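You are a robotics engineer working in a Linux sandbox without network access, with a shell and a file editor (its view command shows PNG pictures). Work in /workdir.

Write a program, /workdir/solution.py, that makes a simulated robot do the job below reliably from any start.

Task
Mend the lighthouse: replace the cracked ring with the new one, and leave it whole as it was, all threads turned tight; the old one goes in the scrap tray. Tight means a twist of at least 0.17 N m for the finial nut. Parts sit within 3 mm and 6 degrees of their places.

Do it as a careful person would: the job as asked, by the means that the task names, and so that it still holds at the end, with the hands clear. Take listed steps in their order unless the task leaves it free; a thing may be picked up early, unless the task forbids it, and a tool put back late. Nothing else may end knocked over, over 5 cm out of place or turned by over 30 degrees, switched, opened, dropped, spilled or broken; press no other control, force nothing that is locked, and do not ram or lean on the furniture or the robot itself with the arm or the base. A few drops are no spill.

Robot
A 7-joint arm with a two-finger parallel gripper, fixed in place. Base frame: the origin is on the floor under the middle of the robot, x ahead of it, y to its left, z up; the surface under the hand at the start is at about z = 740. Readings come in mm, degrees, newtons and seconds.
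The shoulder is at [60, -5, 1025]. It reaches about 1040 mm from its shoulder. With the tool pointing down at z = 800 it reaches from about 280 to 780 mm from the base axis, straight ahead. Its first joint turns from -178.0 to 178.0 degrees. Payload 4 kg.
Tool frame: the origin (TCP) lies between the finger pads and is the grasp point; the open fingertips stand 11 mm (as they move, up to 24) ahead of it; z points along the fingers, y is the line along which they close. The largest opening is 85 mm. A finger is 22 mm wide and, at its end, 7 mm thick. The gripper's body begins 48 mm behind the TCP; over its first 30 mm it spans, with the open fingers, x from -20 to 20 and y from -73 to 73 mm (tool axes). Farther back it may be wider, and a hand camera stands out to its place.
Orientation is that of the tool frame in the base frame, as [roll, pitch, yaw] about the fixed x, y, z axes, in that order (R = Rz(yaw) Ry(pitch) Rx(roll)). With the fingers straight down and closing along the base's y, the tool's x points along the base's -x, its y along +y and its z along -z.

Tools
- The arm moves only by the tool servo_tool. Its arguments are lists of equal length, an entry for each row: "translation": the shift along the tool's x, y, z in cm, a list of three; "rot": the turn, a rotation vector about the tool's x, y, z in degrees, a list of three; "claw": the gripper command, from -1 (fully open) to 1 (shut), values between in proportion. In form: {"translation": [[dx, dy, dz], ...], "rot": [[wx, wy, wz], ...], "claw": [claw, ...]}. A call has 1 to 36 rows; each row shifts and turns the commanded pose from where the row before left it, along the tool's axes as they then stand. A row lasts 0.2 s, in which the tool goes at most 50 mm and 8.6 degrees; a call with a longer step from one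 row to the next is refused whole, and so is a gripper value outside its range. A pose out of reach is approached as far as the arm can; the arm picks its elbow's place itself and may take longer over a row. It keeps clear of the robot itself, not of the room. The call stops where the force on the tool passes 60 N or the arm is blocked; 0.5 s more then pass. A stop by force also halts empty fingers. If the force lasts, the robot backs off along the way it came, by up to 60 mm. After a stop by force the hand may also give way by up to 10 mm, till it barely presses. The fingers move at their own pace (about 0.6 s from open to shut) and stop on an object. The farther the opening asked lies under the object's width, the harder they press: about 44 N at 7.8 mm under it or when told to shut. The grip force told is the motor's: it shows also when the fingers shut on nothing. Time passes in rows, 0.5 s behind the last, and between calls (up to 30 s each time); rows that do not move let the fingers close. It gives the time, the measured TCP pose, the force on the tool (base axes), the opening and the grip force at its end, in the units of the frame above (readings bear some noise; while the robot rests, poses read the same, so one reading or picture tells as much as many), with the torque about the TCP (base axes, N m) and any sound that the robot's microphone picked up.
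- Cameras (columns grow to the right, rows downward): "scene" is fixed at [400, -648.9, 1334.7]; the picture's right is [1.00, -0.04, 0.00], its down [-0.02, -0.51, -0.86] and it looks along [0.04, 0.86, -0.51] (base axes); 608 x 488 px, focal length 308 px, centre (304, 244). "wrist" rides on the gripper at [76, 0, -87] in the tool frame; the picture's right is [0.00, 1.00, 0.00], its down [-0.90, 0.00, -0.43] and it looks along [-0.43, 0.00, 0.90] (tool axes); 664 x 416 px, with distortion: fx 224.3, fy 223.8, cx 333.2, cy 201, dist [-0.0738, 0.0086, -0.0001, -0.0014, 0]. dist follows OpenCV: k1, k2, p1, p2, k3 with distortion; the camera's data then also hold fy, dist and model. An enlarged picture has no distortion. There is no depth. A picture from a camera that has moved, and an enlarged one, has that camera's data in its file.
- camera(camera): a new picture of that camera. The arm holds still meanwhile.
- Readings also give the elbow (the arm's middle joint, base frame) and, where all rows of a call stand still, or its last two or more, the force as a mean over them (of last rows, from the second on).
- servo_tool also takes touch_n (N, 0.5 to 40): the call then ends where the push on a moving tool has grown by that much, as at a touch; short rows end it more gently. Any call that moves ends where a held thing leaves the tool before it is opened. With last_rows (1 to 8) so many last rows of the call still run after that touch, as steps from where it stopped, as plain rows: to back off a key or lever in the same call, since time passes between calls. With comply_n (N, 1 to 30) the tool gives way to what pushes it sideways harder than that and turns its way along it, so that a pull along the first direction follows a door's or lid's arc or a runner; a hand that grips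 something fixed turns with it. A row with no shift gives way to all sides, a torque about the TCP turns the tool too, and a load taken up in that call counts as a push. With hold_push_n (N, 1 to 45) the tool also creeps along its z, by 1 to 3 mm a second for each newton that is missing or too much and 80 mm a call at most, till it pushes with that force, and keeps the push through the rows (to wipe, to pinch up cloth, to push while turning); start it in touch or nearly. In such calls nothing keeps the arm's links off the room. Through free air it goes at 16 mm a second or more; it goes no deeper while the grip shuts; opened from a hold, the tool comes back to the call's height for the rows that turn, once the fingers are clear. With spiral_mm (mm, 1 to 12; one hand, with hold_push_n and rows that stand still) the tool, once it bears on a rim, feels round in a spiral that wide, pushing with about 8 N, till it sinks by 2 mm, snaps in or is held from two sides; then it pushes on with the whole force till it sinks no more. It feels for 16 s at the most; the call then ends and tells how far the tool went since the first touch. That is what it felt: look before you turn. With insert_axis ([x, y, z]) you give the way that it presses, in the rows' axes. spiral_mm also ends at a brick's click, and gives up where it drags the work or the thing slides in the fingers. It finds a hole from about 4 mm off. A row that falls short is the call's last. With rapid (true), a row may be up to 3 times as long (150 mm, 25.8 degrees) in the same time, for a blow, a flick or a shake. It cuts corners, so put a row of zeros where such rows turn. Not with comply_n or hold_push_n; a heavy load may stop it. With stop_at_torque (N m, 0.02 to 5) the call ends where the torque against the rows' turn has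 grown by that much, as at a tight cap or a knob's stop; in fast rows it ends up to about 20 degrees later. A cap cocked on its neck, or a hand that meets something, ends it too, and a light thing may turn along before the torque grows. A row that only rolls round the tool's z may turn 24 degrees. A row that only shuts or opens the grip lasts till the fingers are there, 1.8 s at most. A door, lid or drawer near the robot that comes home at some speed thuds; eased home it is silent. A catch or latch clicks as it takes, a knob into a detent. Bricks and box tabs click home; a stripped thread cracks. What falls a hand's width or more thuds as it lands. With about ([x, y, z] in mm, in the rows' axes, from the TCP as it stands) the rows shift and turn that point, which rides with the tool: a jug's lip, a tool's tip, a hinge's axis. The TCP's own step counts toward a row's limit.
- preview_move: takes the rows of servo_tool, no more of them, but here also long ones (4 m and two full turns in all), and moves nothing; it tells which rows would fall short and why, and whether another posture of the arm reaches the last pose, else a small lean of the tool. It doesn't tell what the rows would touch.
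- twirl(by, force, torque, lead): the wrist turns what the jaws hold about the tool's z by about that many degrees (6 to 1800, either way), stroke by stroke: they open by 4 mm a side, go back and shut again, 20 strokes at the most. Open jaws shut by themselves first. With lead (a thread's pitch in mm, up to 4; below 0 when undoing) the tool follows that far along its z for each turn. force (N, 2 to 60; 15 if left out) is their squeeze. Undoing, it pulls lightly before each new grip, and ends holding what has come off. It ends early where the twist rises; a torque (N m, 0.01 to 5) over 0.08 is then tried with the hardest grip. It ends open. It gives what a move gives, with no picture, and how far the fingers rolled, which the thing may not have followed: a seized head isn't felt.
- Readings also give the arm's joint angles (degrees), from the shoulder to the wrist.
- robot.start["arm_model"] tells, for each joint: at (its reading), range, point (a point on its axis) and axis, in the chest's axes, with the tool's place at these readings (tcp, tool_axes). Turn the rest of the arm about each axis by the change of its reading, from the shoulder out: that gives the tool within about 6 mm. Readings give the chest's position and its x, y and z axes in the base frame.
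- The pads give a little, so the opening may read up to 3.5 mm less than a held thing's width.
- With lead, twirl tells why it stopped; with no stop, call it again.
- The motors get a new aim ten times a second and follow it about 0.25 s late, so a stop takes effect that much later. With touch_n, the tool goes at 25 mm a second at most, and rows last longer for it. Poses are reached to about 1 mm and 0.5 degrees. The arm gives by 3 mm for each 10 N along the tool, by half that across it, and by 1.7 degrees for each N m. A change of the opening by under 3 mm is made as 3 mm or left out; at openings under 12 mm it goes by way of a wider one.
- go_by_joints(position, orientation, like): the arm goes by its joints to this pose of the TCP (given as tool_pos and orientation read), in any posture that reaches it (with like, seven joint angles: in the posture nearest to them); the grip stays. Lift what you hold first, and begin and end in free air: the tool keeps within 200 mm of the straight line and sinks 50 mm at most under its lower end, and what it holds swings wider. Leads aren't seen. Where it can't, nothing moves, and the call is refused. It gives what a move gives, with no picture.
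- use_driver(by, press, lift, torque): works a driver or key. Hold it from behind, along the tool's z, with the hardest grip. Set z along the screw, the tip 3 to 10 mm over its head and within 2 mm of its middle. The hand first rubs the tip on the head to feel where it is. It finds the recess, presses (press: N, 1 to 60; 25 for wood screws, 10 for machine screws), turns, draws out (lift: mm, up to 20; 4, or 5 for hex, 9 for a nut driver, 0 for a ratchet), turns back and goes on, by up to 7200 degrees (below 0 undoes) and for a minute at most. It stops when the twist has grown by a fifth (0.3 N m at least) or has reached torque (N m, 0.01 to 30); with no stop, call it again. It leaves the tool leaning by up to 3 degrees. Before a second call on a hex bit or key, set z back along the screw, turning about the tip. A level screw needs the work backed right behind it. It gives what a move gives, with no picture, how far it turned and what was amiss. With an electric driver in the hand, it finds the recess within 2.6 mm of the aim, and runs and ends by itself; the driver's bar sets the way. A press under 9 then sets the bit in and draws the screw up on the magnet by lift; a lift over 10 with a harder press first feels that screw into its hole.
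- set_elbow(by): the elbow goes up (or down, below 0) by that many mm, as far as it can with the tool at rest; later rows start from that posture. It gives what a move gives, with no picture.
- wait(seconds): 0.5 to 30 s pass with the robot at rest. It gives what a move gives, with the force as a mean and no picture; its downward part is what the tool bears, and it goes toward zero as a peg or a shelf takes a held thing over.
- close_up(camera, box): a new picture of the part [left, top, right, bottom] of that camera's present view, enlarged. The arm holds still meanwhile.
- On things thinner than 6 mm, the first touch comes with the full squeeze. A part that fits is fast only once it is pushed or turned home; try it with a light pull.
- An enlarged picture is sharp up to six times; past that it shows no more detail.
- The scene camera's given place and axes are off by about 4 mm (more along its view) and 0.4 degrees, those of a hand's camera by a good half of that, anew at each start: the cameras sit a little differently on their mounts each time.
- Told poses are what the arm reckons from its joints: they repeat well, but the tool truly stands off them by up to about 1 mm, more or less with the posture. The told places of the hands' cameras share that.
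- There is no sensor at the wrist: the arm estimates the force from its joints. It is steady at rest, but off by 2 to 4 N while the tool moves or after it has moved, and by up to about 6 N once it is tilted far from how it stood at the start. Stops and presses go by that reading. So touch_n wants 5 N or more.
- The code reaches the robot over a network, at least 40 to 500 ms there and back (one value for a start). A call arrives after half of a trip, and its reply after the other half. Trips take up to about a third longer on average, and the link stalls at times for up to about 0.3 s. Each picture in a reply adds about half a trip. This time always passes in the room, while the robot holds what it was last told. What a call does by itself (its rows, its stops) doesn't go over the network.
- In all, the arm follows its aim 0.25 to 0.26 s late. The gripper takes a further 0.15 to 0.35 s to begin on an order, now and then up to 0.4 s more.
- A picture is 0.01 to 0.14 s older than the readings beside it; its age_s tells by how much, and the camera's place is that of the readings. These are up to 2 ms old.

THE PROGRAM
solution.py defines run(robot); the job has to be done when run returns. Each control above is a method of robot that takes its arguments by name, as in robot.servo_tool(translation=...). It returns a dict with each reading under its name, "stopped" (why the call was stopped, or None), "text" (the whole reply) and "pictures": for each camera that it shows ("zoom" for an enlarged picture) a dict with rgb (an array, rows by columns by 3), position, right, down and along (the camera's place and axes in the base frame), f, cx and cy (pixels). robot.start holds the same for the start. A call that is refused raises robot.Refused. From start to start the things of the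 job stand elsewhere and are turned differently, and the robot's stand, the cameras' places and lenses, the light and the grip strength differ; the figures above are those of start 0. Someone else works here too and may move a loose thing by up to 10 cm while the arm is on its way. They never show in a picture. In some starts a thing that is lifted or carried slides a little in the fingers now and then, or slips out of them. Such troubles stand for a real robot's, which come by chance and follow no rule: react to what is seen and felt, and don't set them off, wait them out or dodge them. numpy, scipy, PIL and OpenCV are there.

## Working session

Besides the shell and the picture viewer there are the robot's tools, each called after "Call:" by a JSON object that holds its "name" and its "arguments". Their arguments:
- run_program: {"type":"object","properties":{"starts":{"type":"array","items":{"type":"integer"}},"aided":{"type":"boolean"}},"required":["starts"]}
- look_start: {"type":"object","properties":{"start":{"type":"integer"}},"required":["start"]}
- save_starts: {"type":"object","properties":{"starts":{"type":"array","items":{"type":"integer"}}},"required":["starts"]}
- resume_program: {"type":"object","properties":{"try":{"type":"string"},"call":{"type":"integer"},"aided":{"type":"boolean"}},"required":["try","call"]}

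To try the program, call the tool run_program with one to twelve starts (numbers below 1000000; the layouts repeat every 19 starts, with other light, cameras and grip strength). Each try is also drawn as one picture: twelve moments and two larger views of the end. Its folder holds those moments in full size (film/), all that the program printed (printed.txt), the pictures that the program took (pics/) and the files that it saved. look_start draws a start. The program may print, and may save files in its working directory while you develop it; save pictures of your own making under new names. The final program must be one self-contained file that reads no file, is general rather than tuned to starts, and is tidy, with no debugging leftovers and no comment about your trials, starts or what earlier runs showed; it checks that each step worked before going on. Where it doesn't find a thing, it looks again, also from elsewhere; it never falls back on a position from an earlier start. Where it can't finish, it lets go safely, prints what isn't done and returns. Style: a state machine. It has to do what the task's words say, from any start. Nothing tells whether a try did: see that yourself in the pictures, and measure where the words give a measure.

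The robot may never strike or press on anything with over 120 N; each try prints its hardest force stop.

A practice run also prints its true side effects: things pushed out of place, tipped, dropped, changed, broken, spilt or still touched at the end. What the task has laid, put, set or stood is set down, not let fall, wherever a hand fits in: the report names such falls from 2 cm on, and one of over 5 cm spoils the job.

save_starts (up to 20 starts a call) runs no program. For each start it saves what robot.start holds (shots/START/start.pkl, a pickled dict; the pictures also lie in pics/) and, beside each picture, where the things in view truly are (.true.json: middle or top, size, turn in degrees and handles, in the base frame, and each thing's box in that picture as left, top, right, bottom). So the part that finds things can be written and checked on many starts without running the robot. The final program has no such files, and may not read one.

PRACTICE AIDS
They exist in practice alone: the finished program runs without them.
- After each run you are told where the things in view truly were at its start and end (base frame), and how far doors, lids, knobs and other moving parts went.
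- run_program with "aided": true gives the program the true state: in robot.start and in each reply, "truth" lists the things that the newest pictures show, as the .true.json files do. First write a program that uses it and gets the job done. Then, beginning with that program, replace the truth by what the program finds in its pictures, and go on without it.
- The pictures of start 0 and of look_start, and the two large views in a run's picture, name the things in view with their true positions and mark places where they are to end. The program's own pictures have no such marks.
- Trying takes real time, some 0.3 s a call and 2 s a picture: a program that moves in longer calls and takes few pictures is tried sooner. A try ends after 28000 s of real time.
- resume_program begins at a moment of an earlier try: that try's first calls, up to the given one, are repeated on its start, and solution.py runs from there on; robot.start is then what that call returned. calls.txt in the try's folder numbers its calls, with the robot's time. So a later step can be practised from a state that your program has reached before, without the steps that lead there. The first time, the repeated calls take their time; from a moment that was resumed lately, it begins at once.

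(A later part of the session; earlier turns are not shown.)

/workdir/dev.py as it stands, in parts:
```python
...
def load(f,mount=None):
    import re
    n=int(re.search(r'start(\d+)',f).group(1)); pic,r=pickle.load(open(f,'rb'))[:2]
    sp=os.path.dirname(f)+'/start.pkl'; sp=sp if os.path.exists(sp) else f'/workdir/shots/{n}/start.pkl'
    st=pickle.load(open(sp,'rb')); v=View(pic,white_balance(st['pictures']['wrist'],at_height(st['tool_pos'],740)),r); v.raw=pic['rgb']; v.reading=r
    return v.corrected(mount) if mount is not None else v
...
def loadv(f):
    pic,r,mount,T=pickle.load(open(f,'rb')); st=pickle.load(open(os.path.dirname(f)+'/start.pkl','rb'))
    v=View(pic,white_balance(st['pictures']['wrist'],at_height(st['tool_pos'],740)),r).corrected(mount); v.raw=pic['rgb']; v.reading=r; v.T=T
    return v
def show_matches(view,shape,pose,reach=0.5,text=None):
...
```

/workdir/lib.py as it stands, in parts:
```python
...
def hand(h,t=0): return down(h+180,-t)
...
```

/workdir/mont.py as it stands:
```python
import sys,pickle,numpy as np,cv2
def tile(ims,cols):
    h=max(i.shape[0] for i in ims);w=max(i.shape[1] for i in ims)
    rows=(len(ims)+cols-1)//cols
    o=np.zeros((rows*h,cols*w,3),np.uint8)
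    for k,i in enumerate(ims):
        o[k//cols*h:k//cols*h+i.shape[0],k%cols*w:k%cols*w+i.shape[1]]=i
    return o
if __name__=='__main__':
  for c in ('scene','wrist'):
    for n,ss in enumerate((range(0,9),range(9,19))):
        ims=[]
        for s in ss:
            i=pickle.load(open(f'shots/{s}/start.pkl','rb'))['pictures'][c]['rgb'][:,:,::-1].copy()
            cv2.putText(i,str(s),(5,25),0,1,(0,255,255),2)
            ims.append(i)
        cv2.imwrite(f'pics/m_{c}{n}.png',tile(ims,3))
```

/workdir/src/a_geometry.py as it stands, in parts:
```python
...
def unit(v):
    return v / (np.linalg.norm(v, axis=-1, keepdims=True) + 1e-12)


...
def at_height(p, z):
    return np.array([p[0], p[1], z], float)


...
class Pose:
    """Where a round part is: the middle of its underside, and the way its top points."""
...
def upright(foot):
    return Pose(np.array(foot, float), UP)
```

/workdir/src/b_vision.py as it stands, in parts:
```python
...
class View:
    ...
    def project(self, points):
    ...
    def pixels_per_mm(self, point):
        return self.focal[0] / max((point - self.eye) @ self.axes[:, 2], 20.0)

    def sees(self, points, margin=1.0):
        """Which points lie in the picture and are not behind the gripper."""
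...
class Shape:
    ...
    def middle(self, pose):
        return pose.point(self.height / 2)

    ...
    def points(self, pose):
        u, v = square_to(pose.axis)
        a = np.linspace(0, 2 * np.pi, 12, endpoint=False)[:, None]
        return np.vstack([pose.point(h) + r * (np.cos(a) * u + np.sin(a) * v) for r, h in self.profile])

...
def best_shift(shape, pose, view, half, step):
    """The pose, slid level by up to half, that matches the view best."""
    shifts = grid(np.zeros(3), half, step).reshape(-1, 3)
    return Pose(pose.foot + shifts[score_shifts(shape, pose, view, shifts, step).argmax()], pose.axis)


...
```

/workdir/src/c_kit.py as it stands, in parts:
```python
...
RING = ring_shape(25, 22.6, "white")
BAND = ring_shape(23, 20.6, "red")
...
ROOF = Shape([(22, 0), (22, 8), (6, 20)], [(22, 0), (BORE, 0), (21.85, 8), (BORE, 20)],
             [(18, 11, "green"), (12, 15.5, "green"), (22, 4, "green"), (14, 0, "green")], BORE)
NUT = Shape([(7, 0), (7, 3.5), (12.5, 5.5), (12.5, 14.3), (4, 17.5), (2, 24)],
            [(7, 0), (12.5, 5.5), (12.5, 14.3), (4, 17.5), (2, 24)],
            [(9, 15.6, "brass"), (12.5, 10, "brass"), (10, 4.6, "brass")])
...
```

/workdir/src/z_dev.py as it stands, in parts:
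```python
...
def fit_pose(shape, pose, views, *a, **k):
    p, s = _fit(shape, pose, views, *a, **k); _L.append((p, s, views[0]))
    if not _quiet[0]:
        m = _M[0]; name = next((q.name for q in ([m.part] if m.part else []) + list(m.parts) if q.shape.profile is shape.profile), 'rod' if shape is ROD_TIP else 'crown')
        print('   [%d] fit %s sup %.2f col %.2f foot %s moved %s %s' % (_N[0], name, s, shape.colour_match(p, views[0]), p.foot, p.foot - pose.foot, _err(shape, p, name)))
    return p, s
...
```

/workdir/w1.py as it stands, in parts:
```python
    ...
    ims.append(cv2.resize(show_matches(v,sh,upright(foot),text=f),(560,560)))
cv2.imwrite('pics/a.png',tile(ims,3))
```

```bash
cd /workdir && f() { cut -c1-190 runs/016_start$1/log.txt | grep -v "set_elbow\|fingers rolled" | awk "/$2/{p=1} p" | head -$3; }; echo ---8; f 8 "set_aside finial" 48; echo ---17; f 17 "thread new ring" 44
```

```text
---8
== [68] t=334.6 set_aside finial nut  stack 5
   plan set the finial nut down cost 3 (array([ 265.59, -395.43,  767.97]), 'heading 78 tilt 0')
      [69] servo_tool t=337.2 tcp [265.3, -396.5, 983.3] w 15.2 F [2.6, 0.3, 0.2]: heard: thud / stopped in row 7: the held thing left the tool; the commanded pose is 
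set_aside, finial nut: it slipped out of the fingers
== [69] t=337.2 find finial nut  stack 5
   [73] part_guesses [([222.0, -444.0], 0.16), ([260.0, -666.0], 0.08), ([321.0, -486.0], 0.06), ([336.0, -580.0], 0.04)]
   [76] part_guesses [([222.0, -446.0], 0.18), ([309.0, -676.0], 0.07), ([318.0, -490.0], 0.06), ([166.0, -483.0], 0.05)]
   [79] part_guesses [([226.0, -437.0], 0.14), ([328.0, -487.0], 0.05), ([343.0, -526.0], 0.04), ([300.0, -477.0], 0.02)]
   [82] part_guesses [([225.0, -439.0], 0.17), ([395.0, -499.0], 0.12), ([38.0, -779.0], 0.1), ([317.0, -617.0], 0.06)]
   [85] part_guesses [([226.0, -436.0], 0.19), ([282.0, -510.0], 0.09), ([302.0, -447.0], 0.08), ([286.0, -510.0], 0.05)]
   [88] part_guesses [([218.0, -435.0], 0.28), ([314.0, -486.0], 0.05), ([155.0, -567.0], 0.04), ([330.0, -522.0], 0.02)]
   [94] any_pose sup 0.70 col [0.61, 0.69] foot [ 224.37 -448.03  753.06] axis [-0.21  0.98 -0.  ] err [-2.1 -1.3  0. ] lean 90.1/90 5.5s
== [94] t=382.3 lift_off lantern roof  stack 5
   [98] see lantern roof ok sup 1.00 col 1.00 foot [ 265.95 -550.55  911.49] moved [ 0.36 -0.12  0.42] err [-0.1 -0.6  1.5] lean 0.0/0
== [102] t=403.2 set_aside lantern roof  stack 4
   plan set the lantern roof down cost 19 (array([ 339.32, -401.07,  767.49]), 'heading 6 tilt 39')
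      [106] servo_tool t=412.5 tcp [339.9, -401.5, 767.6] w 43.7 F [0.6, -0.3, 0.4]: stopped in row 13: the force on the tool changed by as much as was ask
   [109] see lantern roof ok sup 1.00 col 1.00 foot [ 346.05 -401.34  741.07] moved [-0.06 -0.43 -0.  ] err [-0.9 -0.3  1.1] lean 0.0/0
== [110] t=415.5 lift_off lamp gallery  stack 4
   [115] see lamp gallery ok sup 1.00 col 1.00 foot [ 265.67 -550.51  875.33] moved [ 0.09 -0.07  0.26] err [-0.3 -0.5  1.8] lean 0.2/0
== [125] t=439.4 set_aside lamp gallery  stack 2
   plan set the lamp gallery down cost 20 (array([ 131.25, -397.14,  765.9 ]), 'heading 21 tilt 39')
      [129] servo_tool t=448.8 tcp [132.9, -397.1, 766.1] w 57.7 F [-0.8, -0.5, 0.6]: stopped in row 13: the force on the tool changed by as much as was ask
   [132] see lamp gallery ok sup 0.84 col 1.00 foot [ 137.76 -396.01  741.07] moved [ 0.55 -0.61 -0.  ] err [-0.2 -0.   1.6] lean 0.0/0
== [133] t=451.9 lift_off narrow band  stack 2
   [138] see narrow band ok sup 1.00 col 1.00 foot [ 265.46 -550.54  849.46] moved [-0.13 -0.11  0.39] err [-0.5 -0.5  1.5] lean 0.0/0
== [144] t=473.0 set_aside narrow band  stack 1
   plan set the narrow band down cost 6 (array([  59.26, -499.45,  769.17]), 'heading -9 tilt 39')
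      [148] servo_tool t=482.5 tcp [60.6, -498.8, 769.1] w 44.3 F [1.1, -0.2, -0.2]: stopped in row 13: the force on the tool changed by as much as was ask
   [151] see narrow band ok sup 0.97 col 1.00 foot [  67.01 -500.45  741.07] moved [ 0.07 -0.74  0.  ] err [ 0.  -0.5  1.1] lean 0.0/0
== [152] t=485.3 lift_off cracked ring  stack 1
   [157] see cracked ring ok sup 1.00 col 1.00 foot [ 265.87 -550.9   824.28] moved [ 0.28 -0.47  1.21] err [-0.1  0.1  2.3] lean 0.0/0
== [167] t=511.1 scrap cracked ring  stack 0
   [170] tray_in ((array([ 448.09, -557.93,  741.07]), np.float64(10.0), 0.8359934687614441), None)
   [171] tray_in ((array([ 448.09, -557.93,  741.07]), np.float64(10.0), 0.8221097588539124), None)
   plan set the cracked ring down cost 94 (array([ 450.8 , -552.11,  772.88]), 'heading 245 tilt 39')
      [176] servo_tool t=528.7 tcp [450.8, -552.9, 773.1] w 48.4 F [3.7, -0.5, 0.5]: stopped in row 13: the force on the tool changed by as much as was ask
   [179] see cracked ring ok sup 0.81 col 1.00 foot [ 447.67 -558.96  745.07] moved [-0.4  -0.22  0.  ] err [-0.3  0.   1.1] lean 0.0/0
   [182] tray_in ((array([ 450.59, -557.93,  741.07]), np.float64(10.0), 0.7330455780029297), None)
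   [183] tray_in ((array([ 450.59, -557.93,  741.07]), np.float64(10.0), 0.7249411344528198), None)
== [183] t=537.0 pick_up new ring  stack 0
   plan take the new ring cost 19 (array([  61.92, -603.01,  768.56]), 'heading 230 tilt 39')
   [188] see new ring ok sup 0.93 col 1.00 foot [  57.52 -608.16  741.07] moved [-0.61 -0.59  0.  ] err [-0.5 -0.2  1.1] lean 0.0/0
== [197] t=562.5 thread new ring  stack 0
   [202] see new ring ok sup 0.97 col 1.00 foot [ 218.61 -547.68  958.75] moved [-0.34 -0.38  0.69] err [-0.5 -0.7  1.8] lean 0.5/0
   [203] fit rod sup 0.97 col 1.00 foot [ 265.3  -550.66  931.07] moved [-0.04  0.03 -0.  ] 
      [214] servo_tool t=595.5 tcp [258.8, -550.0, 850.6] w 48.0 F [4.3, 1.2, 0.1]: stopped in row 2: the force on the tool changed by as much as was aske
   [220] see new ring ok sup 1.00 col 0.96 foot [ 264.83 -550.59  825.9 ] moved [-0.47  0.07  2.82] err [-0.3  0.4  3.9] lean 0.6/0
---17
== [188] t=495.7 thread new ring  stack 0
   [193] see new ring ok sup 0.95 col 1.00 foot [589.94  69.62 958.62] moved [ 0.02 -0.6   1.4 ] err [-0.1 -0.3  0.6] lean 0.4/1
   [194] fit rod sup 1.00 col 1.00 foot [600.04 115.76 930.55] moved [0.05 0.13 0.  ] 
      [202] servo_tool t=524.6 tcp [598.9, 111.0, 848.8] w 48.9 F [0.0, -2.4, -3.7]: stopped in row 3: the force on the tool changed by as much as was aske
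   [209] see new ring ok sup 1.00 col 0.92 foot [600.91 117.42 826.29] moved [0.88 1.66 3.74] err [0.8 0.2 4.3] lean 1.0/0
thread, new ring: it does not show on its seat
== [209] t=531.6 find new ring  stack 0
   [213] see new ring ok sup 1.00 col 0.93 foot [600.95 117.44 826.3 ] moved [0.92 1.68 3.75] err [0.8 0.3 4.3] lean 1.0/0
   [216] part_guesses [([798.0, -10.0], 0.28), ([615.0, -77.0], 0.19), ([793.0, -66.0], 0.18), ([551.0, 95.0], 0.16)]
   [219] part_guesses [([582.0, 164.0], 0.33), ([552.0, 152.0], 0.3), ([779.0, -107.0], 0.28), ([724.0, -376.0], 0.25)]
   [222] part_guesses [([648.0, 138.0], 0.33), ([796.0, -9.0], 0.32), ([744.0, -268.0], 0.26), ([778.0, -107.0], 0.25)]
   [228] any_pose sup 0.47 col [0.43, 0.28] foot [622.17 133.38 798.19] axis [0.9  0.43 0.06] err [ 33.9  22.  -36. ] lean 86.3/0 5.4s
   [235] any_pose sup 0.35 col [0.47, 0.25] foot [570.58 162.64 797.02] axis [ 0.75 -0.66 -0.07] err [-19.7  37.  -38.9] lean 94.0/0 5.5s
   [238] part_guesses [([561.0, 123.0], 0.42), ([770.0, -105.0], 0.34), ([791.0, -24.0], 0.32), ([561.0, 69.0], 0.31)]
   [245] any_pose sup 0.34 col [0.67, 0.62] foot [570.34 111.24 800.69] axis [-0.94  0.34  0.08] err [-41.9  -1.4 -33.3] lean 85.5/0 5.6s
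   [252] any_pose sup 0.22 col [0.89, 0.71] foot [571.36  68.19 818.12] axis [-0.91 -0.14 -0.39] err [-40.5 -50.6 -22. ] lean 113.1/0 5.8s
   [259] any_pose sup 0.32 col [0.36, 0.76] foot [549.65 139.73 750.09] axis [ 0.94 -0.33 -0.05] err [-38.1  18.5 -85.6] lean 93.1/0 5.4s
   [262] part_guesses [([597.0, 69.0], 0.32), ([593.0, 67.0], 0.29), ([561.0, 65.0], 0.24), ([549.0, 39.0], 0.24)]
   [269] any_pose sup 0.36 col [0.69, 0.75] foot [607.38  60.27 789.17] axis [-0.95 -0.32 -0.07] err [ -4.9 -60.9 -46.7] lean 93.7/0 5.5s
   [273] part_guesses [([211.0, -216.0], 0.36), ([211.0, -12.0], 0.36), ([447.0, 24.0], 0.35), ([213.0, -23.0], 0.35)]
   [280] any_pose sup 0.51 col [0.45, 0.13] foot [444.83  20.26 763.73] axis [ 0.01  0.58 -0.82] err [-155.1  -89.3  -81.9] lean 144.8/0 5.5s
   [284] part_guesses [([768.0, -245.0], 0.34), ([780.0, -104.0], 0.31), ([727.0, -382.0], 0.26), ([786.0, -59.0], 0.24)]
   [290] any_pose sup 0.36 col [0.66, 0.96] foot [757.75 -97.32 789.67] axis [ 0.96 -0.28  0.07] err [ 170.2 -217.9  -44.4] lean 85.9/0 5.9s
   [293] part_guesses [([539.0, 121.0], 0.28), ([539.0, 159.0], 0.24), ([219.0, 343.0], 0.18), ([218.0, 326.0], 0.16)]
find, new ring: it is not in view
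== [293] t=705.2 find new ring  stack 0
   [298] see new ring ok sup 1.00 col 0.98 foot [600.72 117.31 826.02] moved [0.68 1.54 3.47] err [0.6 0.1 4. ] lean 1.0/0
== [298] t=713.3 pick_up narrow band  stack 1
   plan take the narrow band cost 4 (array([623.26, -87.14, 768.74]), 'heading 72 tilt 39')
   [302] see narrow band ok sup 1.00 col 1.00 foot [625.13 -81.63 740.55] moved [ 0.08 -0.08  0.  ] err [ 0.1 -0.6  0.6] lean 0.0/0
== [307] t=729.0 thread narrow band  stack 1
   [311] see narrow band ok sup 0.88 col 1.00 foot [589.45  71.52 955.99] moved [-0.15  0.08 -0.85] err [ 0.6 -0.6 -1. ] lean 0.9/0
   [312] fit rod sup 0.99 col 1.00 foot [599.96 115.6  930.55] moved [-0.08  0.09 -0.  ] 
      [317] servo_tool t=746.5 tcp [598.6, 110.7, 876.4] w 43.9 F [0.2, -2.0, -1.7]: stopped in row 30: the force on the tool changed by as much as was ask
   [323] see narrow band ok sup 1.00 col 1.00 foot [600.29 116.42 851.22] moved [0.33 0.82 2.67] err [0.2 0.3 3.2] lean 0.6/0
== [323] t=752.0 pick_up lamp gallery  stack 2
   plan take the lamp gallery cost 30 (array([445.06,  18.43, 765.3 ]), 'heading 94 tilt 39')
   [327] see lamp gallery ok sup 0.94 col 0.99 foot [444.9   22.77 740.55] moved [ 0.16 -0.03  0.  ] err [ 0.9 -0.2  1.1] lean 0.0/0
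== [337] t=771.0 thread lamp gallery  stack 2
   [341] see lamp gallery ok sup 0.98 col 0.75 foot [589.78  65.1  956.31] moved [ 0.01 -0.14 -0.44] err [-0.3 -0.9  0.8] lean 0.1/0
   [342] fit rod sup 0.97 col 1.00 foot [599.96 115.65 930.55] moved [0.01 0.05 0.  ] 
      [347] servo_tool t=787.0 tcp [598.7, 110.8, 899.5] w 56.7 F [0.9, -2.0, -2.5]: stopped in row 21: the force on the tool changed by as much as was ask
   [352] see lamp gallery ok sup 0.97 col 1.00 foot [599.68 115.44 874.85] moved [-0.29 -0.21  0.3 ] err [-0.3  0.4  1.4] lean 0.1/0
   [353] see lantern glass ok sup 1.00 col 1.00 foot [599.61 115.35 883.58] moved [-0.35 -0.3  -0.97] err [ 0.6  0.3 -0.4] lean 0.2/0
```

```bash
cd /workdir && f() { cut -c1-190 runs/016_start$1/log.txt | grep -v "set_elbow\|fingers rolled" | awk "/$2/{p=1} p" | head -$3; }; echo ---8; f 8 "pick_up finial" 44; echo ---10; f 10 "pick_up lantern roof" 58; echo ---1;  f 1 "pick_up finial" 16
```

```text
---8
== [315] t=755.8 pick_up finial nut  stack 5
   plan take the finial nut cost 266 (array([ 221.69, -435.37,  770.81]), 'heading -78 tilt 10')
   [320] see finial nut ok sup 1.00 col 0.62 foot [ 225.66 -447.45  753.21] moved [ 1.3   0.58 -0.39] err [-0.8 -0.7  0.4] lean 88.9/90
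== [330] t=779.4 set_aside finial nut  stack 5
   [332] see finial nut ok sup 0.95 col 0.62 foot [ 225.59 -446.42  791.01] moved [-0.47  0.38 -1.6 ] err [-0.8  0.3 -0.7] lean 88.8/90
   plan set the finial nut down cost 15 (array([ 345.69, -394.95,  773.17]), 'heading 36 tilt 10')
      [334] servo_tool t=783.3 tcp [246.2, -427.7, 846.8] w 15.5 F [2.6, -0.1, -0.9]: stopped in row 4: the held thing left the tool; the commanded pose is 
set_aside, finial nut: it slipped out of the fingers
== [334] t=783.3 find finial nut  stack 5
   [338] part_guesses [([246.0, -452.0], 0.33), ([280.0, -652.0], 0.1), ([322.0, -486.0], 0.06), ([337.0, -537.0], 0.05)]
   [341] part_guesses [([245.0, -450.0], 0.38), ([324.0, -493.0], 0.09), ([199.0, -487.0], 0.05), ([268.0, -480.0], 0.04)]
   [348] any_pose sup 0.53 col [0.77, 0.54] foot [ 245.36 -450.12  760.98] axis [ 0.01 -0.   -1.  ] err [-1.5  1.8 -3. ] lean 179.2/0 6.0s
   [351] part_guesses [([247.0, -451.0], 0.27), ([138.0, -594.0], 0.13), ([329.0, -488.0], 0.06), ([341.0, -525.0], 0.05)]
   [354] part_guesses [([245.0, -452.0], 0.26), ([392.0, -503.0], 0.12), ([37.0, -780.0], 0.1), ([321.0, -618.0], 0.07)]
   [357] part_guesses [([249.0, -455.0], 0.28), ([-40.0, -770.0], 0.09), ([252.0, -497.0], 0.09), ([313.0, -620.0], 0.05)]
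   [360] part_guesses [([247.0, 61.0], 0.0), ([-216.0, -164.0], 0.0), ([376.0, 104.0], 0.0), ([249.0, 91.0], 0.0)]
   [364] part_guesses [([123.0, -749.0], 0.08), ([-217.0, -759.0], 0.07), ([174.0, -623.0], 0.07), ([-212.0, -689.0], 0.04)]
   [370] any_pose sup 0.36 col [0.06, 0.43] foot [ 165.66 -604.43  750.69] axis [-0.01 -1.   -0.06] err [ -81.5 -164.4   -2. ] lean 93.4/0 (old) 6.0s
   [376] any_pose sup 0.44 col [0.0, 0.0] foot [ 402.2  -526.57  761.36] axis [-0.14  0.4  -0.91] err [153.5 -69.8  -1.5] lean 155.0/0 (old) 5.5s
   [379] part_guesses [([344.0, -612.0], 0.02), ([350.0, -568.0], 0.01), ([447.0, -532.0], 0.0), ([728.0, -56.0], 0.0)]
   [386] any_pose sup 0.44 col [0.24, 0.23] foot [ 247.42 -459.3   749.22] axis [-0.46 -0.84  0.29] err [ -5.  -17.4   0.7] lean 73.2/0 5.6s
   [392] any_pose sup 0.49 col [0.0, 0.2] foot [ 325.9  -502.71  782.77] axis [-0.15  0.31 -0.94] err [ 77.1 -46.9  19.5] lean 159.7/0 5.5s
find, finial nut: it is not in view
== [392] t=923.4 find finial nut  stack 5
   [396] part_guesses [([246.0, -452.0], 0.31), ([280.0, -653.0], 0.11), ([326.0, -486.0], 0.07), ([322.0, -486.0], 0.05)]
   [399] part_guesses [([244.0, -453.0], 0.29), ([321.0, -488.0], 0.08), ([-227.0, -710.0], 0.05), ([299.0, -479.0], 0.04)]
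   [402] part_guesses [([245.0, -453.0], 0.24), ([170.0, -645.0], 0.09), ([323.0, -487.0], 0.04), ([172.0, -484.0], 0.04)]
   [409] any_pose sup 0.64 col [0.57, 0.78] foot [ 246.31 -450.39  740.54] axis [-0.02 -0.    1.  ] err [-0.9  1.6  0.5] lean 0.9/0 5.5s
== [409] t=960.1 pick_up finial nut  stack 5
   plan take the finial nut cost 77 (array([ 246.11, -450.43,  767.97]), 'heading 83 tilt 0')
   [414] see finial nut ok sup 0.99 col 0.72 foot [ 246.38 -451.81  741.07] moved [ 0.27 -1.38 -0.  ] err [-0.6  0.2  1.1] lean 0.0/0
== [421] t=986.3 start_nut finial nut  stack 5
   [425] see finial nut ok sup 1.00 col 0.88 foot [ 231.02 -548.64  958.12] moved [ 0.31 -0.67 -0.65] err [-0.  -0.5  0.1] lean 0.7/1
   [426] fit rod sup 0.99 col 1.00 foot [ 266.2  -550.84  931.07] moved [-0.07 -0.12 -0.  ] 
      [435] servo_tool t=1005.1 tcp [266.5, -554.2, 966.2] w 24.5 F [2.7, 0.3, 1.0]: stopped in row 5: the force on the tool changed by as much as was aske
      [439] servo_tool t=1010.0 tcp [266.4, -550.2, 964.0] w 24.5 F [3.6, -0.4, -0.6]: stopped in row 4: the force on the tool changed by as much as was aske
== [442] t=1016.1 tighten finial nut  stack 6
   [445] see finial nut ok sup 1.00 col 0.87 foot [ 265.68 -550.18  936.28] moved [-0.52  0.66  5.21] err [-0.3 -0.2  0.3] lean 0.0/0
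   [449] see finial nut ok sup 1.00 col 0.81 foot [ 266.48 -550.43  934.11] moved [0.28 0.41 3.04] err [ 0.5 -0.4  0.1] lean 0.0/0
   [457] see finial nut ok sup 1.00 col 0.81 foot [ 266.64 -550.35  932.15] moved [0.44 0.5  1.07] err [ 0.6 -0.3  0.1] lean 0.0/0
   [462] see finial nut ok sup 0.99 col 0.81 foot [ 266.71 -550.36  930.36] moved [ 0.51  0.48 -0.71] err [-0.3 -0.4  0.4] lean 0.0/0
   [467] see finial nut ok sup 0.99 col 0.72 foot [ 266.37 -550.28  929.87] moved [ 0.17  0.56 -1.2 ] err [-0.6 -0.3 -0.1] lean 0.0/0
   [473] see finial nut ok sup 0.99 col 0.69 foot [ 266.31 -550.2   929.82] moved [ 0.11  0.64 -1.25] err [-0.7 -0.2 -0.2] lean 0.0/0
== [477] t=1278.8 inspect finial nut  stack 6
---10
== [258] t=570.5 pick_up lantern roof  stack 4
   plan take the lantern roof cost 23 (array([447.28,  15.14, 766.84]), 'heading 104 tilt 39')
   [263] see lantern roof NO sup 0.34 col 0.42 foot [436.54  32.93 740.55] moved [-9.34 12.13  0.  ] err [33.5  2.9  0.5] lean 0.0/0
pick_up, lantern roof: it is no longer where it was
== [263] t=577.3 find lantern roof  stack 4
   [267] part_guesses [([387.0, 36.0], 0.66), ([370.0, 30.0], 0.11), ([385.0, 53.0], 0.09), ([402.0, 41.0], 0.08)]
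   [273] any_pose sup 0.99 col [0.92, 0.86] foot [387.71  34.59 739.37] axis [ 0. -0.  1.] err [-0.3  0.6 -0.6] lean 0.1/0 5.5s
== [273] t=593.1 pick_up lantern roof  stack 4
   plan take the lantern roof cost 37 (array([390.36,  29.38, 766.84]), 'heading 117 tilt 39')
   [277] see lantern roof ok sup 0.98 col 0.96 foot [387.45  34.13 740.55] moved [-0.27 -0.45  0.  ] err [-0.6  0.1  0.5] lean 0.0/0
== [287] t=616.1 thread lantern roof  stack 4
   [291] see lantern roof ok sup 0.95 col 0.94 foot [587.06  71.49 956.95] moved [ 0.11 -0.54 -0.28] err [-0.   0.3 -0. ] lean 1.4/0
   [292] fit rod sup 0.97 col 1.00 foot [600.05 116.04 930.55] moved [ 0.07 -0.09 -0.  ] 
      [298] servo_tool t=630.1 tcp [599.0, 111.8, 936.5] w 43.7 F [-0.3, -0.1, 1.5]: stopped in row 9: the force on the tool changed by as much as was aske
   [303] see lantern roof ok sup 1.00 col 0.97 foot [599.9  115.28 911.22] moved [-0.15 -0.76  0.68] err [-0.1  0.3  1.2] lean 0.0/0
== [303] t=634.4 pick_up finial nut  stack 5
   plan take the finial nut cost 2 (array([444.75, 116.71, 767.45]), 'heading 128 tilt 0')
   [307] see finial nut ok sup 1.00 col 0.66 foot [444.91 116.89 740.55] moved [ 0.16  0.17 -0.  ] err [-0.1  0.9  0.5] lean 0.0/0
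== [314] t=650.5 start_nut finial nut  stack 5
      [315] servo_tool t=651.8 tcp [444.5, 116.8, 909.0] w 14.8 F [-0.1, -1.4, 0.0]: stopped in row 4: the held thing left the tool; the commanded pose is 
start_nut, finial nut: it slipped out of the fingers
== [315] t=651.8 find finial nut  stack 5
   [319] part_guesses [([480.0, 167.0], 0.15), ([718.0, 113.0], 0.08), ([526.0, 182.0], 0.01), ([530.0, 90.0], 0.01)]
   [322] part_guesses [([477.0, 163.0], 0.16), ([733.0, 144.0], 0.07), ([536.0, 165.0], 0.02), ([534.0, 183.0], 0.02)]
   [325] part_guesses [([481.0, 164.0], 0.19), ([624.0, -14.0], 0.09), ([668.0, 20.0], 0.02), ([635.0, 64.0], 0.02)]
   [328] part_guesses [([480.0, 163.0], 0.16), ([569.0, 253.0], 0.13), ([844.0, -213.0], 0.04), ([560.0, 174.0], 0.02)]
   [331] part_guesses [([469.0, 80.0], 0.12), ([545.0, 76.0], 0.03), ([523.0, 130.0], 0.02), ([546.0, 125.0], 0.01)]
   [334] part_guesses []
   [341] any_pose sup 0.51 col [0.67, 0.57] foot [489.32 157.28 754.96] axis [-0.87  0.48 -0.11] err [0.9 1.  0.6] lean 96.4/90 5.5s
   [345] part_guesses [([843.0, -200.0], 0.04), ([645.0, 8.0], 0.04), ([635.0, 2.0], 0.02), ([671.0, 41.0], 0.01)]
   [352] any_pose sup 0.19 col [0.0, 0.0] foot [454.34  96.25 766.07] axis [ 0.93 -0.05 -0.36] err [-12.5 -66.3   8.7] lean 111.3/90 5.3s
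   [359] any_pose sup 0.42 col [0.0, 0.0] foot [559.3  263.62 757.02] axis [-0.11 -0.92 -0.38] err [79.9 90.6 -0.6] lean 112.6/90 5.6s
   [362] part_guesses []
   [368] any_pose sup 0.31 col [0.02, 0.03] foot [620.8   -1.32 749.6 ] axis [ 0.27  0.87 -0.42] err [ 146.  -152.9   -8.5] lean 115.0/90 5.4s
   [374] any_pose sup 0.17 col [0.0, 0.0] foot [680.84  96.26 773.28] axis [ 0.94  0.05 -0.34] err [214.1 -65.2  16.2] lean 110.1/90 5.9s
   [380] any_pose sup 0.00 col [0.0, 0.0] foot [720.93 137.95 783.73] axis [0. 0. 1.] err [242.9 -24.1  42.7] lean 0.0/90 5.5s
find, finial nut: it is not in view
== [380] t=788.0 find finial nut  stack 5
   [384] part_guesses [([480.0, 163.0], 0.15), ([528.0, 169.0], 0.01), ([530.0, 88.0], 0.01), ([534.0, 57.0], 0.01)]
   [387] part_guesses [([479.0, 160.0], 0.18), ([535.0, 170.0], 0.03), ([534.0, 154.0], 0.01), ([529.0, 14.0], 0.01)]
   [390] part_guesses [([475.0, 157.0], 0.18), ([684.0, 1.0], 0.12), ([678.0, 69.0], 0.02), ([538.0, 166.0], 0.01)]
   [393] part_guesses [([518.0, 223.0], 0.12), ([510.0, 160.0], 0.06), ([567.0, 181.0], 0.04), ([836.0, -217.0], 0.04)]
   [396] part_guesses [([477.0, 164.0], 0.17), ([555.0, 95.0], 0.02), ([673.0, 139.0], 0.01), ([659.0, 195.0], 0.01)]
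   [399] part_guesses [([478.0, 163.0], 0.24), ([534.0, 84.0], 0.01), ([570.0, 180.0], 0.01), ([609.0, 1.0], 0.0)]
   [405] any_pose sup 0.90 col [0.6, 0.6] foot [485.65 171.61 751.91] axis [-0.58 -0.81 -0.  ] err [ 0.7 -0.1 -1.1] lean 90.0/90 5.8s
== [405] t=833.5 pick_up finial nut  stack 5
   plan take the finial nut cost 117 (array([470.71, 150.73, 769.47]), 'heading 234 tilt -35')
   [409] see finial nut ok sup 0.97 col 0.78 foot [485.49 171.35 753.26] moved [-0.16 -0.26  0.21] err [ 0.5 -0.4  0.1] lean 90.9/90
== [419] t=858.8 set_aside finial nut  stack 5
   plan set the finial nut down cost 51 (array([447.01, 102.24, 765.59]), 'heading 263 tilt 55')
      [425] servo_tool t=871.1 tcp [446.8, 102.2, 765.2] w 24.7 F [-0.2, -2.2, 0.2]: stopped in row 13: the force on the tool changed by as much as was ask
   [428] see finial nut ok sup 0.99 col 0.59 foot [444.91  85.64 740.55] moved [-0.08 -0.31 -0.  ] err [-0.1  0.6  0.5] lean 0.0/0
== [429] t=873.7 pick_up finial nut  stack 5
   plan take the finial nut cost 4 (array([444.91,  85.64, 767.45]), 'heading 223 tilt 0')
   [433] see finial nut ok sup 0.99 col 0.66 foot [445.    85.01 740.55] moved [ 0.09 -0.63  0.  ] err [-0.   0.   0.5] lean 0.0/0
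== [437] t=886.2 start_nut finial nut  stack 5
   [442] see finial nut ok sup 0.96 col 0.78 foot [592.92  83.57 957.1 ] moved [ 0.57  0.33 -0.75] err [-0.1  0.6  0.1] lean 0.1/0
   [443] fit rod sup 0.96 col 1.00 foot [600.32 116.38 930.55] moved [ 0.02  0.1  -0.  ] 
---1
== [300] t=653.8 pick_up finial nut  stack 5
   plan take the finial nut cost 3 (array([395.  , 215.98, 766.92]), 'heading 144 tilt 0')
   [304] see finial nut ok sup 0.95 col 0.72 foot [394.98 215.97 740.02] moved [-0.02 -0.01 -0.  ] err [-0. -0.  0.] lean 0.0/0
pick_up, finial nut: it slipped out of the fingers
== [314] t=673.3 find finial nut  stack 5
   [318] part_guesses [([399.0, 218.0], 0.34), ([673.0, 222.0], 0.11), ([485.0, 271.0], 0.07), ([589.0, 114.0], 0.05)]
   [321] part_guesses [([398.0, 220.0], 0.31), ([672.0, 279.0], 0.12), ([489.0, 270.0], 0.08), ([487.0, 118.0], 0.04)]
   [324] part_guesses [([397.0, 217.0], 0.3), ([600.0, 95.0], 0.12), ([492.0, 284.0], 0.05), ([604.0, 163.0], 0.03)]
   [331] any_pose sup 0.97 col [0.68, 0.75] foot [397.07 217.74 739.64] axis [ 0. -0.  1.] err [-0.9  0.7 -0.4] lean 0.3/0 5.8s
== [331] t=700.9 pick_up finial nut  stack 5
   plan take the finial nut cost 3 (array([397.12, 217.69, 766.92]), 'heading 54 tilt -0')
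   [335] see finial nut ok sup 0.98 col 0.67 foot [397.77 217.74 740.02] moved [ 0.64  0.05 -0.  ] err [-0.2  0.7  0. ] lean 0.0/0
== [340] t=721.0 start_nut finial nut  stack 5
   [345] see finial nut ok sup 1.00 col 0.62 foot [550.06 182.25 956.95] moved [ 0.36 -0.06 -0.67] err [ 0.1  0.1 -1.1] lean 1.0/0
   [346] fit rod sup 0.99 col 1.00 foot [550.23 216.8  930.02] moved [-0.1  -0.04 -0.  ] 
      [355] servo_tool t=738.0 tcp [554.8, 217.4, 966.7] w 24.4 F [-2.2, -1.6, 2.1]: stopped in row 5: the force on the tool changed by as much as was aske
```

```bash
cd /workdir && cat >> dev.py <<'EOF'
def last_views(d,n,k=2):
    fs=sorted(glob.glob(f'runs/{d}/v*.pkl')); i=fs.index(f'runs/{d}/v%03d.pkl'%n); return [loadv(x) for x in fs[i-k+1:i+1]]
EOF
cat > w3.py <<'EOF'
from dev import *
ims=[]
for d,n,foot,axis in [('016_start8',94,[224.37,-448.03,753.06],[-0.21,0.98,0]),('016_start8',348,[245.36,-450.12,760.98],[0,0,-1]),('016_start8',409,[246.31,-450.39,740.54],[0,0,1]),('016_start10',341,[489.32,157.28,754.96],[-0.87,0.48,-0.11])]:
    for v in last_views(d,n):
        p=Pose(np.array(foot),unit(np.array(axis,float))); im=show_matches(v,NUT,p,0.8); u=v.project(NUT.middle(p)).astype(int); h=85
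        im=cv2.copyMakeBorder(im,h,h,h,h,0)[u[1]:u[1]+2*h,u[0]:u[0]+2*h]; im=cv2.resize(im,(400,400),interpolation=cv2.INTER_CUBIC); cv2.putText(im,f'{d[4:]} {n} {v.pixels_per_mm(p.foot):.1f}',(5,20),0,.6,(0,255,255),2); ims.append(im)
cv2.imwrite('pics/a.png',tile(ims,4))
EOF
python w3.py
```

```text
(no output)
```

View /workdir/pics/a.png

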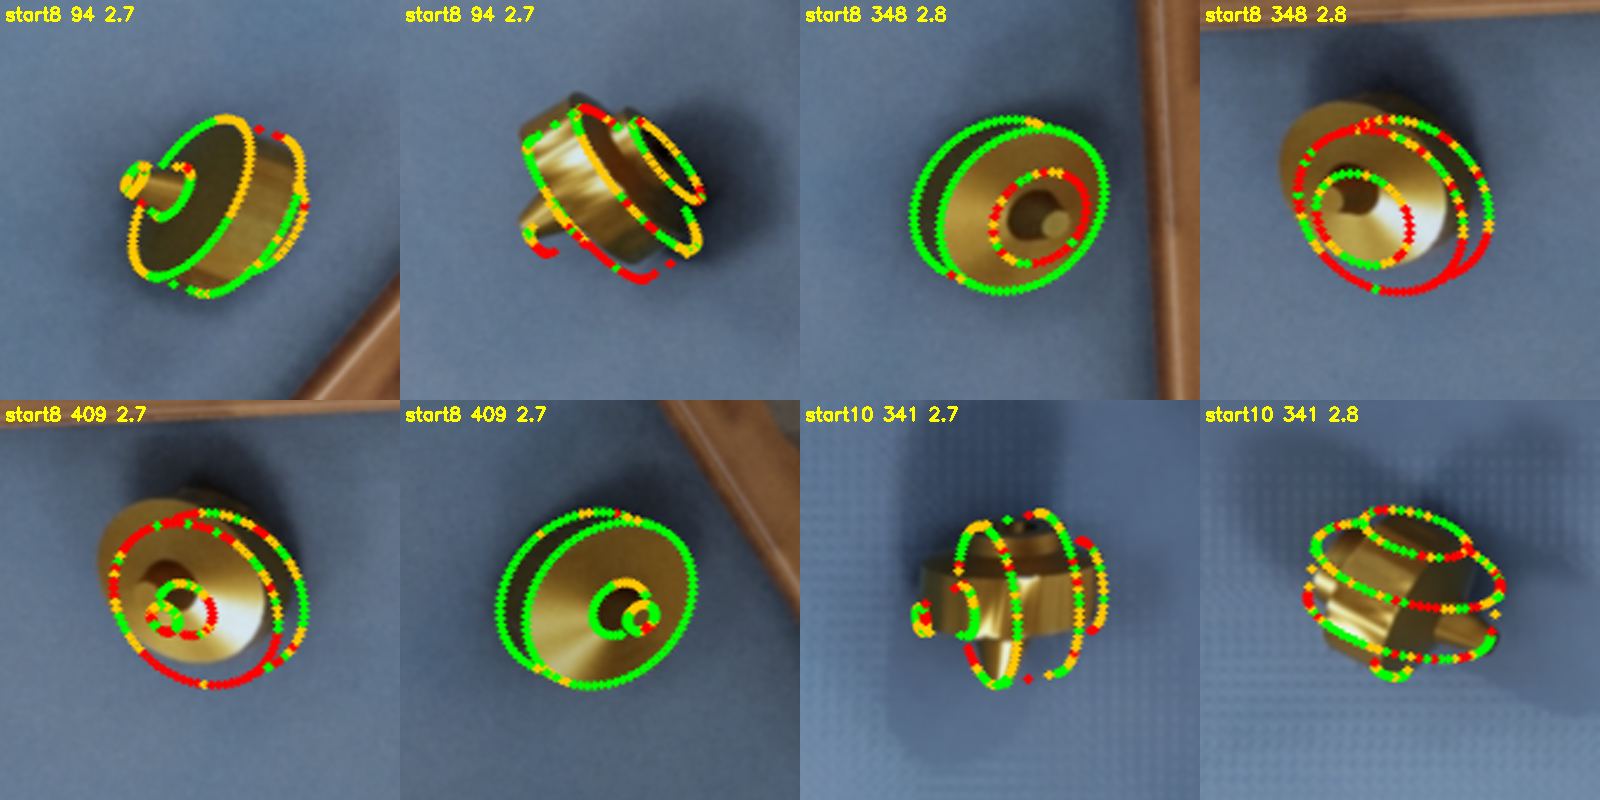

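```bash
cd /workdir && cat > w4.py <<'EOF'
from dev import *
SH={'ring':RING,'cracked ring':RING,'narrow band':BAND,'lantern roof':ROOF,'finial nut':NUT}
for d in sys.argv[1:]:
  print(d, pickle.load(open(sorted(glob.glob(f'runs/{d}/v*.pkl'))[-1],'rb'))[2])
  for f in sorted(glob.glob(f'runs/{d}/v*.pkl')):
    pic,r,mount,T=pickle.load(open(f,'rb')); n=int(f[-7:-4])
    if 'dist' in pic or not mount.any() or r['tool_pos'][2]<1040: continue
    v=loadv(f)
    for name,sh in SH.items():
        t=T.get(name)
        if not t or t['call']!=n or t['tilt']>1 or abs(t['foot_top_z'][0]-740)>0.6: continue
        foot=at_height(t['centre'],740)
        if not v.sees(sh.points(upright(foot))).mean()>0.9 or np.linalg.norm(v.project(foot)-v.centre)>150: continue
        p,s=fit_pose(sh,best_shift(sh,upright(foot),v,6,0.5),[v],(2,2,0.01),0.01,1.5)
        ax=v.hand[1]; ray=(foot-v.eye)@ax; e=(p.foot-foot); e=e-unit(foot-v.eye)*(e@unit(foot-v.eye))
        print('  ',n,name[:6],'s %.2f'%s,'dir',(ray[:2]/ray[2]).round(2),'err tool',(e@ax).round(1),'world',(p.foot-foot)[:2].round(1),'age',pic.get('age_s'),np.round(r['joint angles']).astype(int))
EOF
python w4.py 016_start8 016_start10 016_start1 016_start2 016_start4 016_start13 | cut -c1-170
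```

```text
016_start8 [ 1.16 -1.45 -1.9  -0.13 -0.47  0.21]
016_start10 [-0.03 -1.29 -1.19  0.17  0.13 -0.08]
016_start1 [ 0.13 -0.23  0.63  0.1  -0.08 -0.12]
016_start2 [ 1.49 -1.01 -0.11  0.06 -0.1   0.1 ]
016_start4 [-1.46  1.91 -3.99  0.25 -0.12 -0.18]
016_start13 [ 2.42 -3.57 -3.47 -0.19 -0.3   0.03]
```

```bash
cd /workdir && python - <<'EOF'
from dev import *
for f in sorted(glob.glob('runs/016_start8/v*.pkl'))[10:22]:
    pic,r,mount,T=pickle.load(open(f,'rb')); print(f,[k for k in pic if k!='rgb'],pic.get('dist'),r['tool_pos'],{k:T[k]['call'] for k in ('ring','finial nut')})
EOF
```

```text
runs/016_start8/v023.pkl ['position', 'right', 'down', 'along', 'f', 'cx', 'cy', 'fy', 'dist', 'model', 'age_s'] [-0.07  0.01 -0.   -0.    0.  ] [265.0, -548.6, 1015.2] {'ring': 23, 'finial nut': 23}
runs/016_start8/v026.pkl ['position', 'right', 'down', 'along', 'f', 'cx', 'cy', 'fy', 'dist', 'model', 'age_s'] [-0.07  0.01 -0.   -0.    0.  ] [207.3, -530.7, 1068.9] {'ring': 26, 'finial nut': 26}
runs/016_start8/v029.pkl ['position', 'right', 'down', 'along', 'f', 'cx', 'cy', 'fy', 'dist', 'model', 'age_s'] [-0.07  0.01 -0.   -0.    0.  ] [394.8, -529.2, 1068.4] {'ring': 29, 'finial nut': 29}
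runs/016_start8/v030.pkl ['position', 'right', 'down', 'along', 'f', 'cx', 'cy', 'age_s'] None [394.8, -529.2, 1068.4] {'ring': 30, 'finial nut': 30}
runs/016_start8/v034.pkl ['position', 'right', 'down', 'along', 'f', 'cx', 'cy', 'fy', 'dist', 'model', 'age_s'] [-0.07  0.01 -0.   -0.    0.  ] [220.9, -507.8, 1068.4] {'ring': 34, 'finial nut': 34}
runs/016_start8/v037.pkl ['position', 'right', 'down', 'along', 'f', 'cx', 'cy', 'age_s'] None [208.2, -436.2, 1083.2] {'ring': 37, 'finial nut': 37}
runs/016_start8/v040.pkl ['position', 'right', 'down', 'along', 'f', 'cx', 'cy', 'age_s'] None [-207.1, -585.2, 1060.4] {'ring': 40, 'finial nut': 40}
runs/016_start8/v046.pkl ['position', 'right', 'down', 'along', 'f', 'cx', 'cy', 'age_s'] None [265.6, -551.7, 964.4] {'ring': 46, 'finial nut': 46}
runs/016_start8/v056.pkl ['position', 'right', 'down', 'along', 'f', 'cx', 'cy', 'age_s'] None [265.3, -551.0, 960.2] {'ring': 56, 'finial nut': 56}
runs/016_start8/v061.pkl ['position', 'right', 'down', 'along', 'f', 'cx', 'cy', 'age_s'] None [265.9, -550.3, 961.3] {'ring': 61, 'finial nut': 61}
runs/016_start8/v065.pkl ['position', 'right', 'down', 'along', 'f', 'cx', 'cy', 'age_s'] None [265.4, -550.7, 963.7] {'ring': 65, 'finial nut': 65}
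runs/016_start8/v073.pkl ['position', 'right', 'down', 'along', 'f', 'cx', 'cy', 'fy', 'dist', 'model', 'age_s'] [-0.07  0.01 -0.   -0.    0.  ] [216.7, -434.1, 1069.0] {'ring': 73, 'finial nut': 73}
```

```bash
cd /workdir && sed -i 's/np.linalg.norm(v.project(foot)-v.centre)>150/np.linalg.norm(v.project(foot)-[332,207])>150/' w4.py && python w4.py 016_start8 016_start10 016_start1 016_start2 016_start4 016_start13 | cut -c1-170
```

```text
016_start8 [ 1.16 -1.45 -1.9  -0.13 -0.47  0.21]
   37 ring s 0.90 dir [-0.19  0.53] err tool [-1.9 -0.1 -0.3] world [-1.5  1.2] age 0.019 [-73  21  -3  74   1  85  31]
   40 ring s 0.90 dir [-0.21 -0.54] err tool [ 1.6 -0.5  0.1] world [ 1.4 -1.1] age 0.047 [-123   37    3   57  -24   75   65]
   344 finial s 0.98 dir [-0.19  0.52] err tool [-2.3 -0.5 -0.2] world [-2.1  1.1] age 0.045 [-48   6  -6  94   1  81  24]
   348 finial s 0.97 dir [-0.2  -0.53] err tool [ 2.1 -0.7  0. ] world [ 0.6 -2.1] age 0.031 [-82  19  20  77  -7  85   9]
   386 finial s 0.96 dir [-0.3  -0.51] err tool [ 1.6 -1.  -0. ] world [ 0.9 -1.6] age 0.02 [-80  25  23  69 -10  88   9]
   406 finial s 0.96 dir [-0.2  -0.53] err tool [ 1.9 -0.9 -0.1] world [ 0.9 -1.9] age 0.024 [-80  19  23  77  -7  85  10]
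   409 finial s 0.94 dir [-0.19  0.52] err tool [-2.  -0.4 -0.2] world [-1.3  1.6] age 0.038 [-41  19  -2  76   1  85  -3]
016_start10 [-0.03 -1.29 -1.19  0.17  0.13 -0.08]
   36 ring s 0.87 dir [-0.21 -0.53] err tool [-0.1  0.2  0.1] world [-0.  -0.3] age 0.053 [-47  25  17  77 -32  72  80]
   39 ring s 0.95 dir [-0.2   0.53] err tool [0.6 0.2 0. ] world [0.6 0.2] age 0.024 [ 2  8 -7 92  1 81 26]
   270 lanter s 0.97 dir [-0.21 -0.53] err tool [0.5 0.9 0.6] world [-0.1  1.4] age 0.022 [ 20  24 -18  70   7  87 120]
   273 lanter s 0.99 dir [-0.21 -0.52] err tool [-0.3 -0.2 -0.2] world [-0.3 -0.2] age 0.029 [-34  25  10  78 -29  83 105]
016_start1 [ 0.13 -0.23  0.63  0.1  -0.08 -0.12]
   36 ring s 0.98 dir [-0.2   0.54] err tool [-0.9 -1.2  0.4] world [0.2 1.8] age 0.05 [ 32  26   5  75  21  69 -69]
   40 ring s 0.86 dir [-0.18 -0.52] err tool [-0.9 -0.8 -0.6] world [0.4 1.4] age 0.032 [-15  10  24  89  -5  82 -21]
   327 finial s 0.99 dir [-0.21 -0.52] err tool [ 0.2 -0.6 -0.3] world [-0.6  0.5] age 0.047 [-13  16   7  91 -28  70  87]
   331 finial s 0.97 dir [-0.2   0.54] err tool [ 0.6 -1.   0.6] world [-1.2  0.8] age 0.052 [ 23  -5 -38 103  -3  81  24]
016_start2 [ 1.49 -1.01 -0.11  0.06 -0.1   0.1 ]
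   37 ring s 0.89 dir [-0.2   0.52] err tool [-1.4  0.3 -0.4] world [-1.5 -0.3] age 0.081 [ 38   3 -17 106  23  56 -58]
   40 ring s 0.91 dir [-0.19 -0.54] err tool [-0.2 -0.1 -0.1] world [-0.1  0.2] age 0.084 [-8 18 19 78 -6 85  9]
016_start4 [-1.46  1.91 -3.99  0.25 -0.12 -0.18]
   38 ring s 0.90 dir [-0.19 -0.52] err tool [ 1.1 -0.5 -0. ] world [ 1.2 -0.3] age 0.032 [  5   8  22  92  -3  81 -21]
   41 ring s 0.87 dir [-0.19  0.53] err tool [ 0.1  0.8 -0.4] world [ 0.6 -0.8] age 0.037 [36 20 -3 74  1 85 -2]
016_start13 [ 2.42 -3.57 -3.47 -0.19 -0.3   0.03]
   47 ring s 0.93 dir [-0.22  0.53] err tool [ 0.6 -2.1  1.2] world [0.8 2.6] age 0.046 [ 44  22  17  83   6  54 -30]
   51 ring s 0.76 dir [-0.2  -0.53] err tool [ 0.8 -2.9 -1.3] world [3. 2.] age 0.024 [ -7  29  16  62  -7  90 -28]
```

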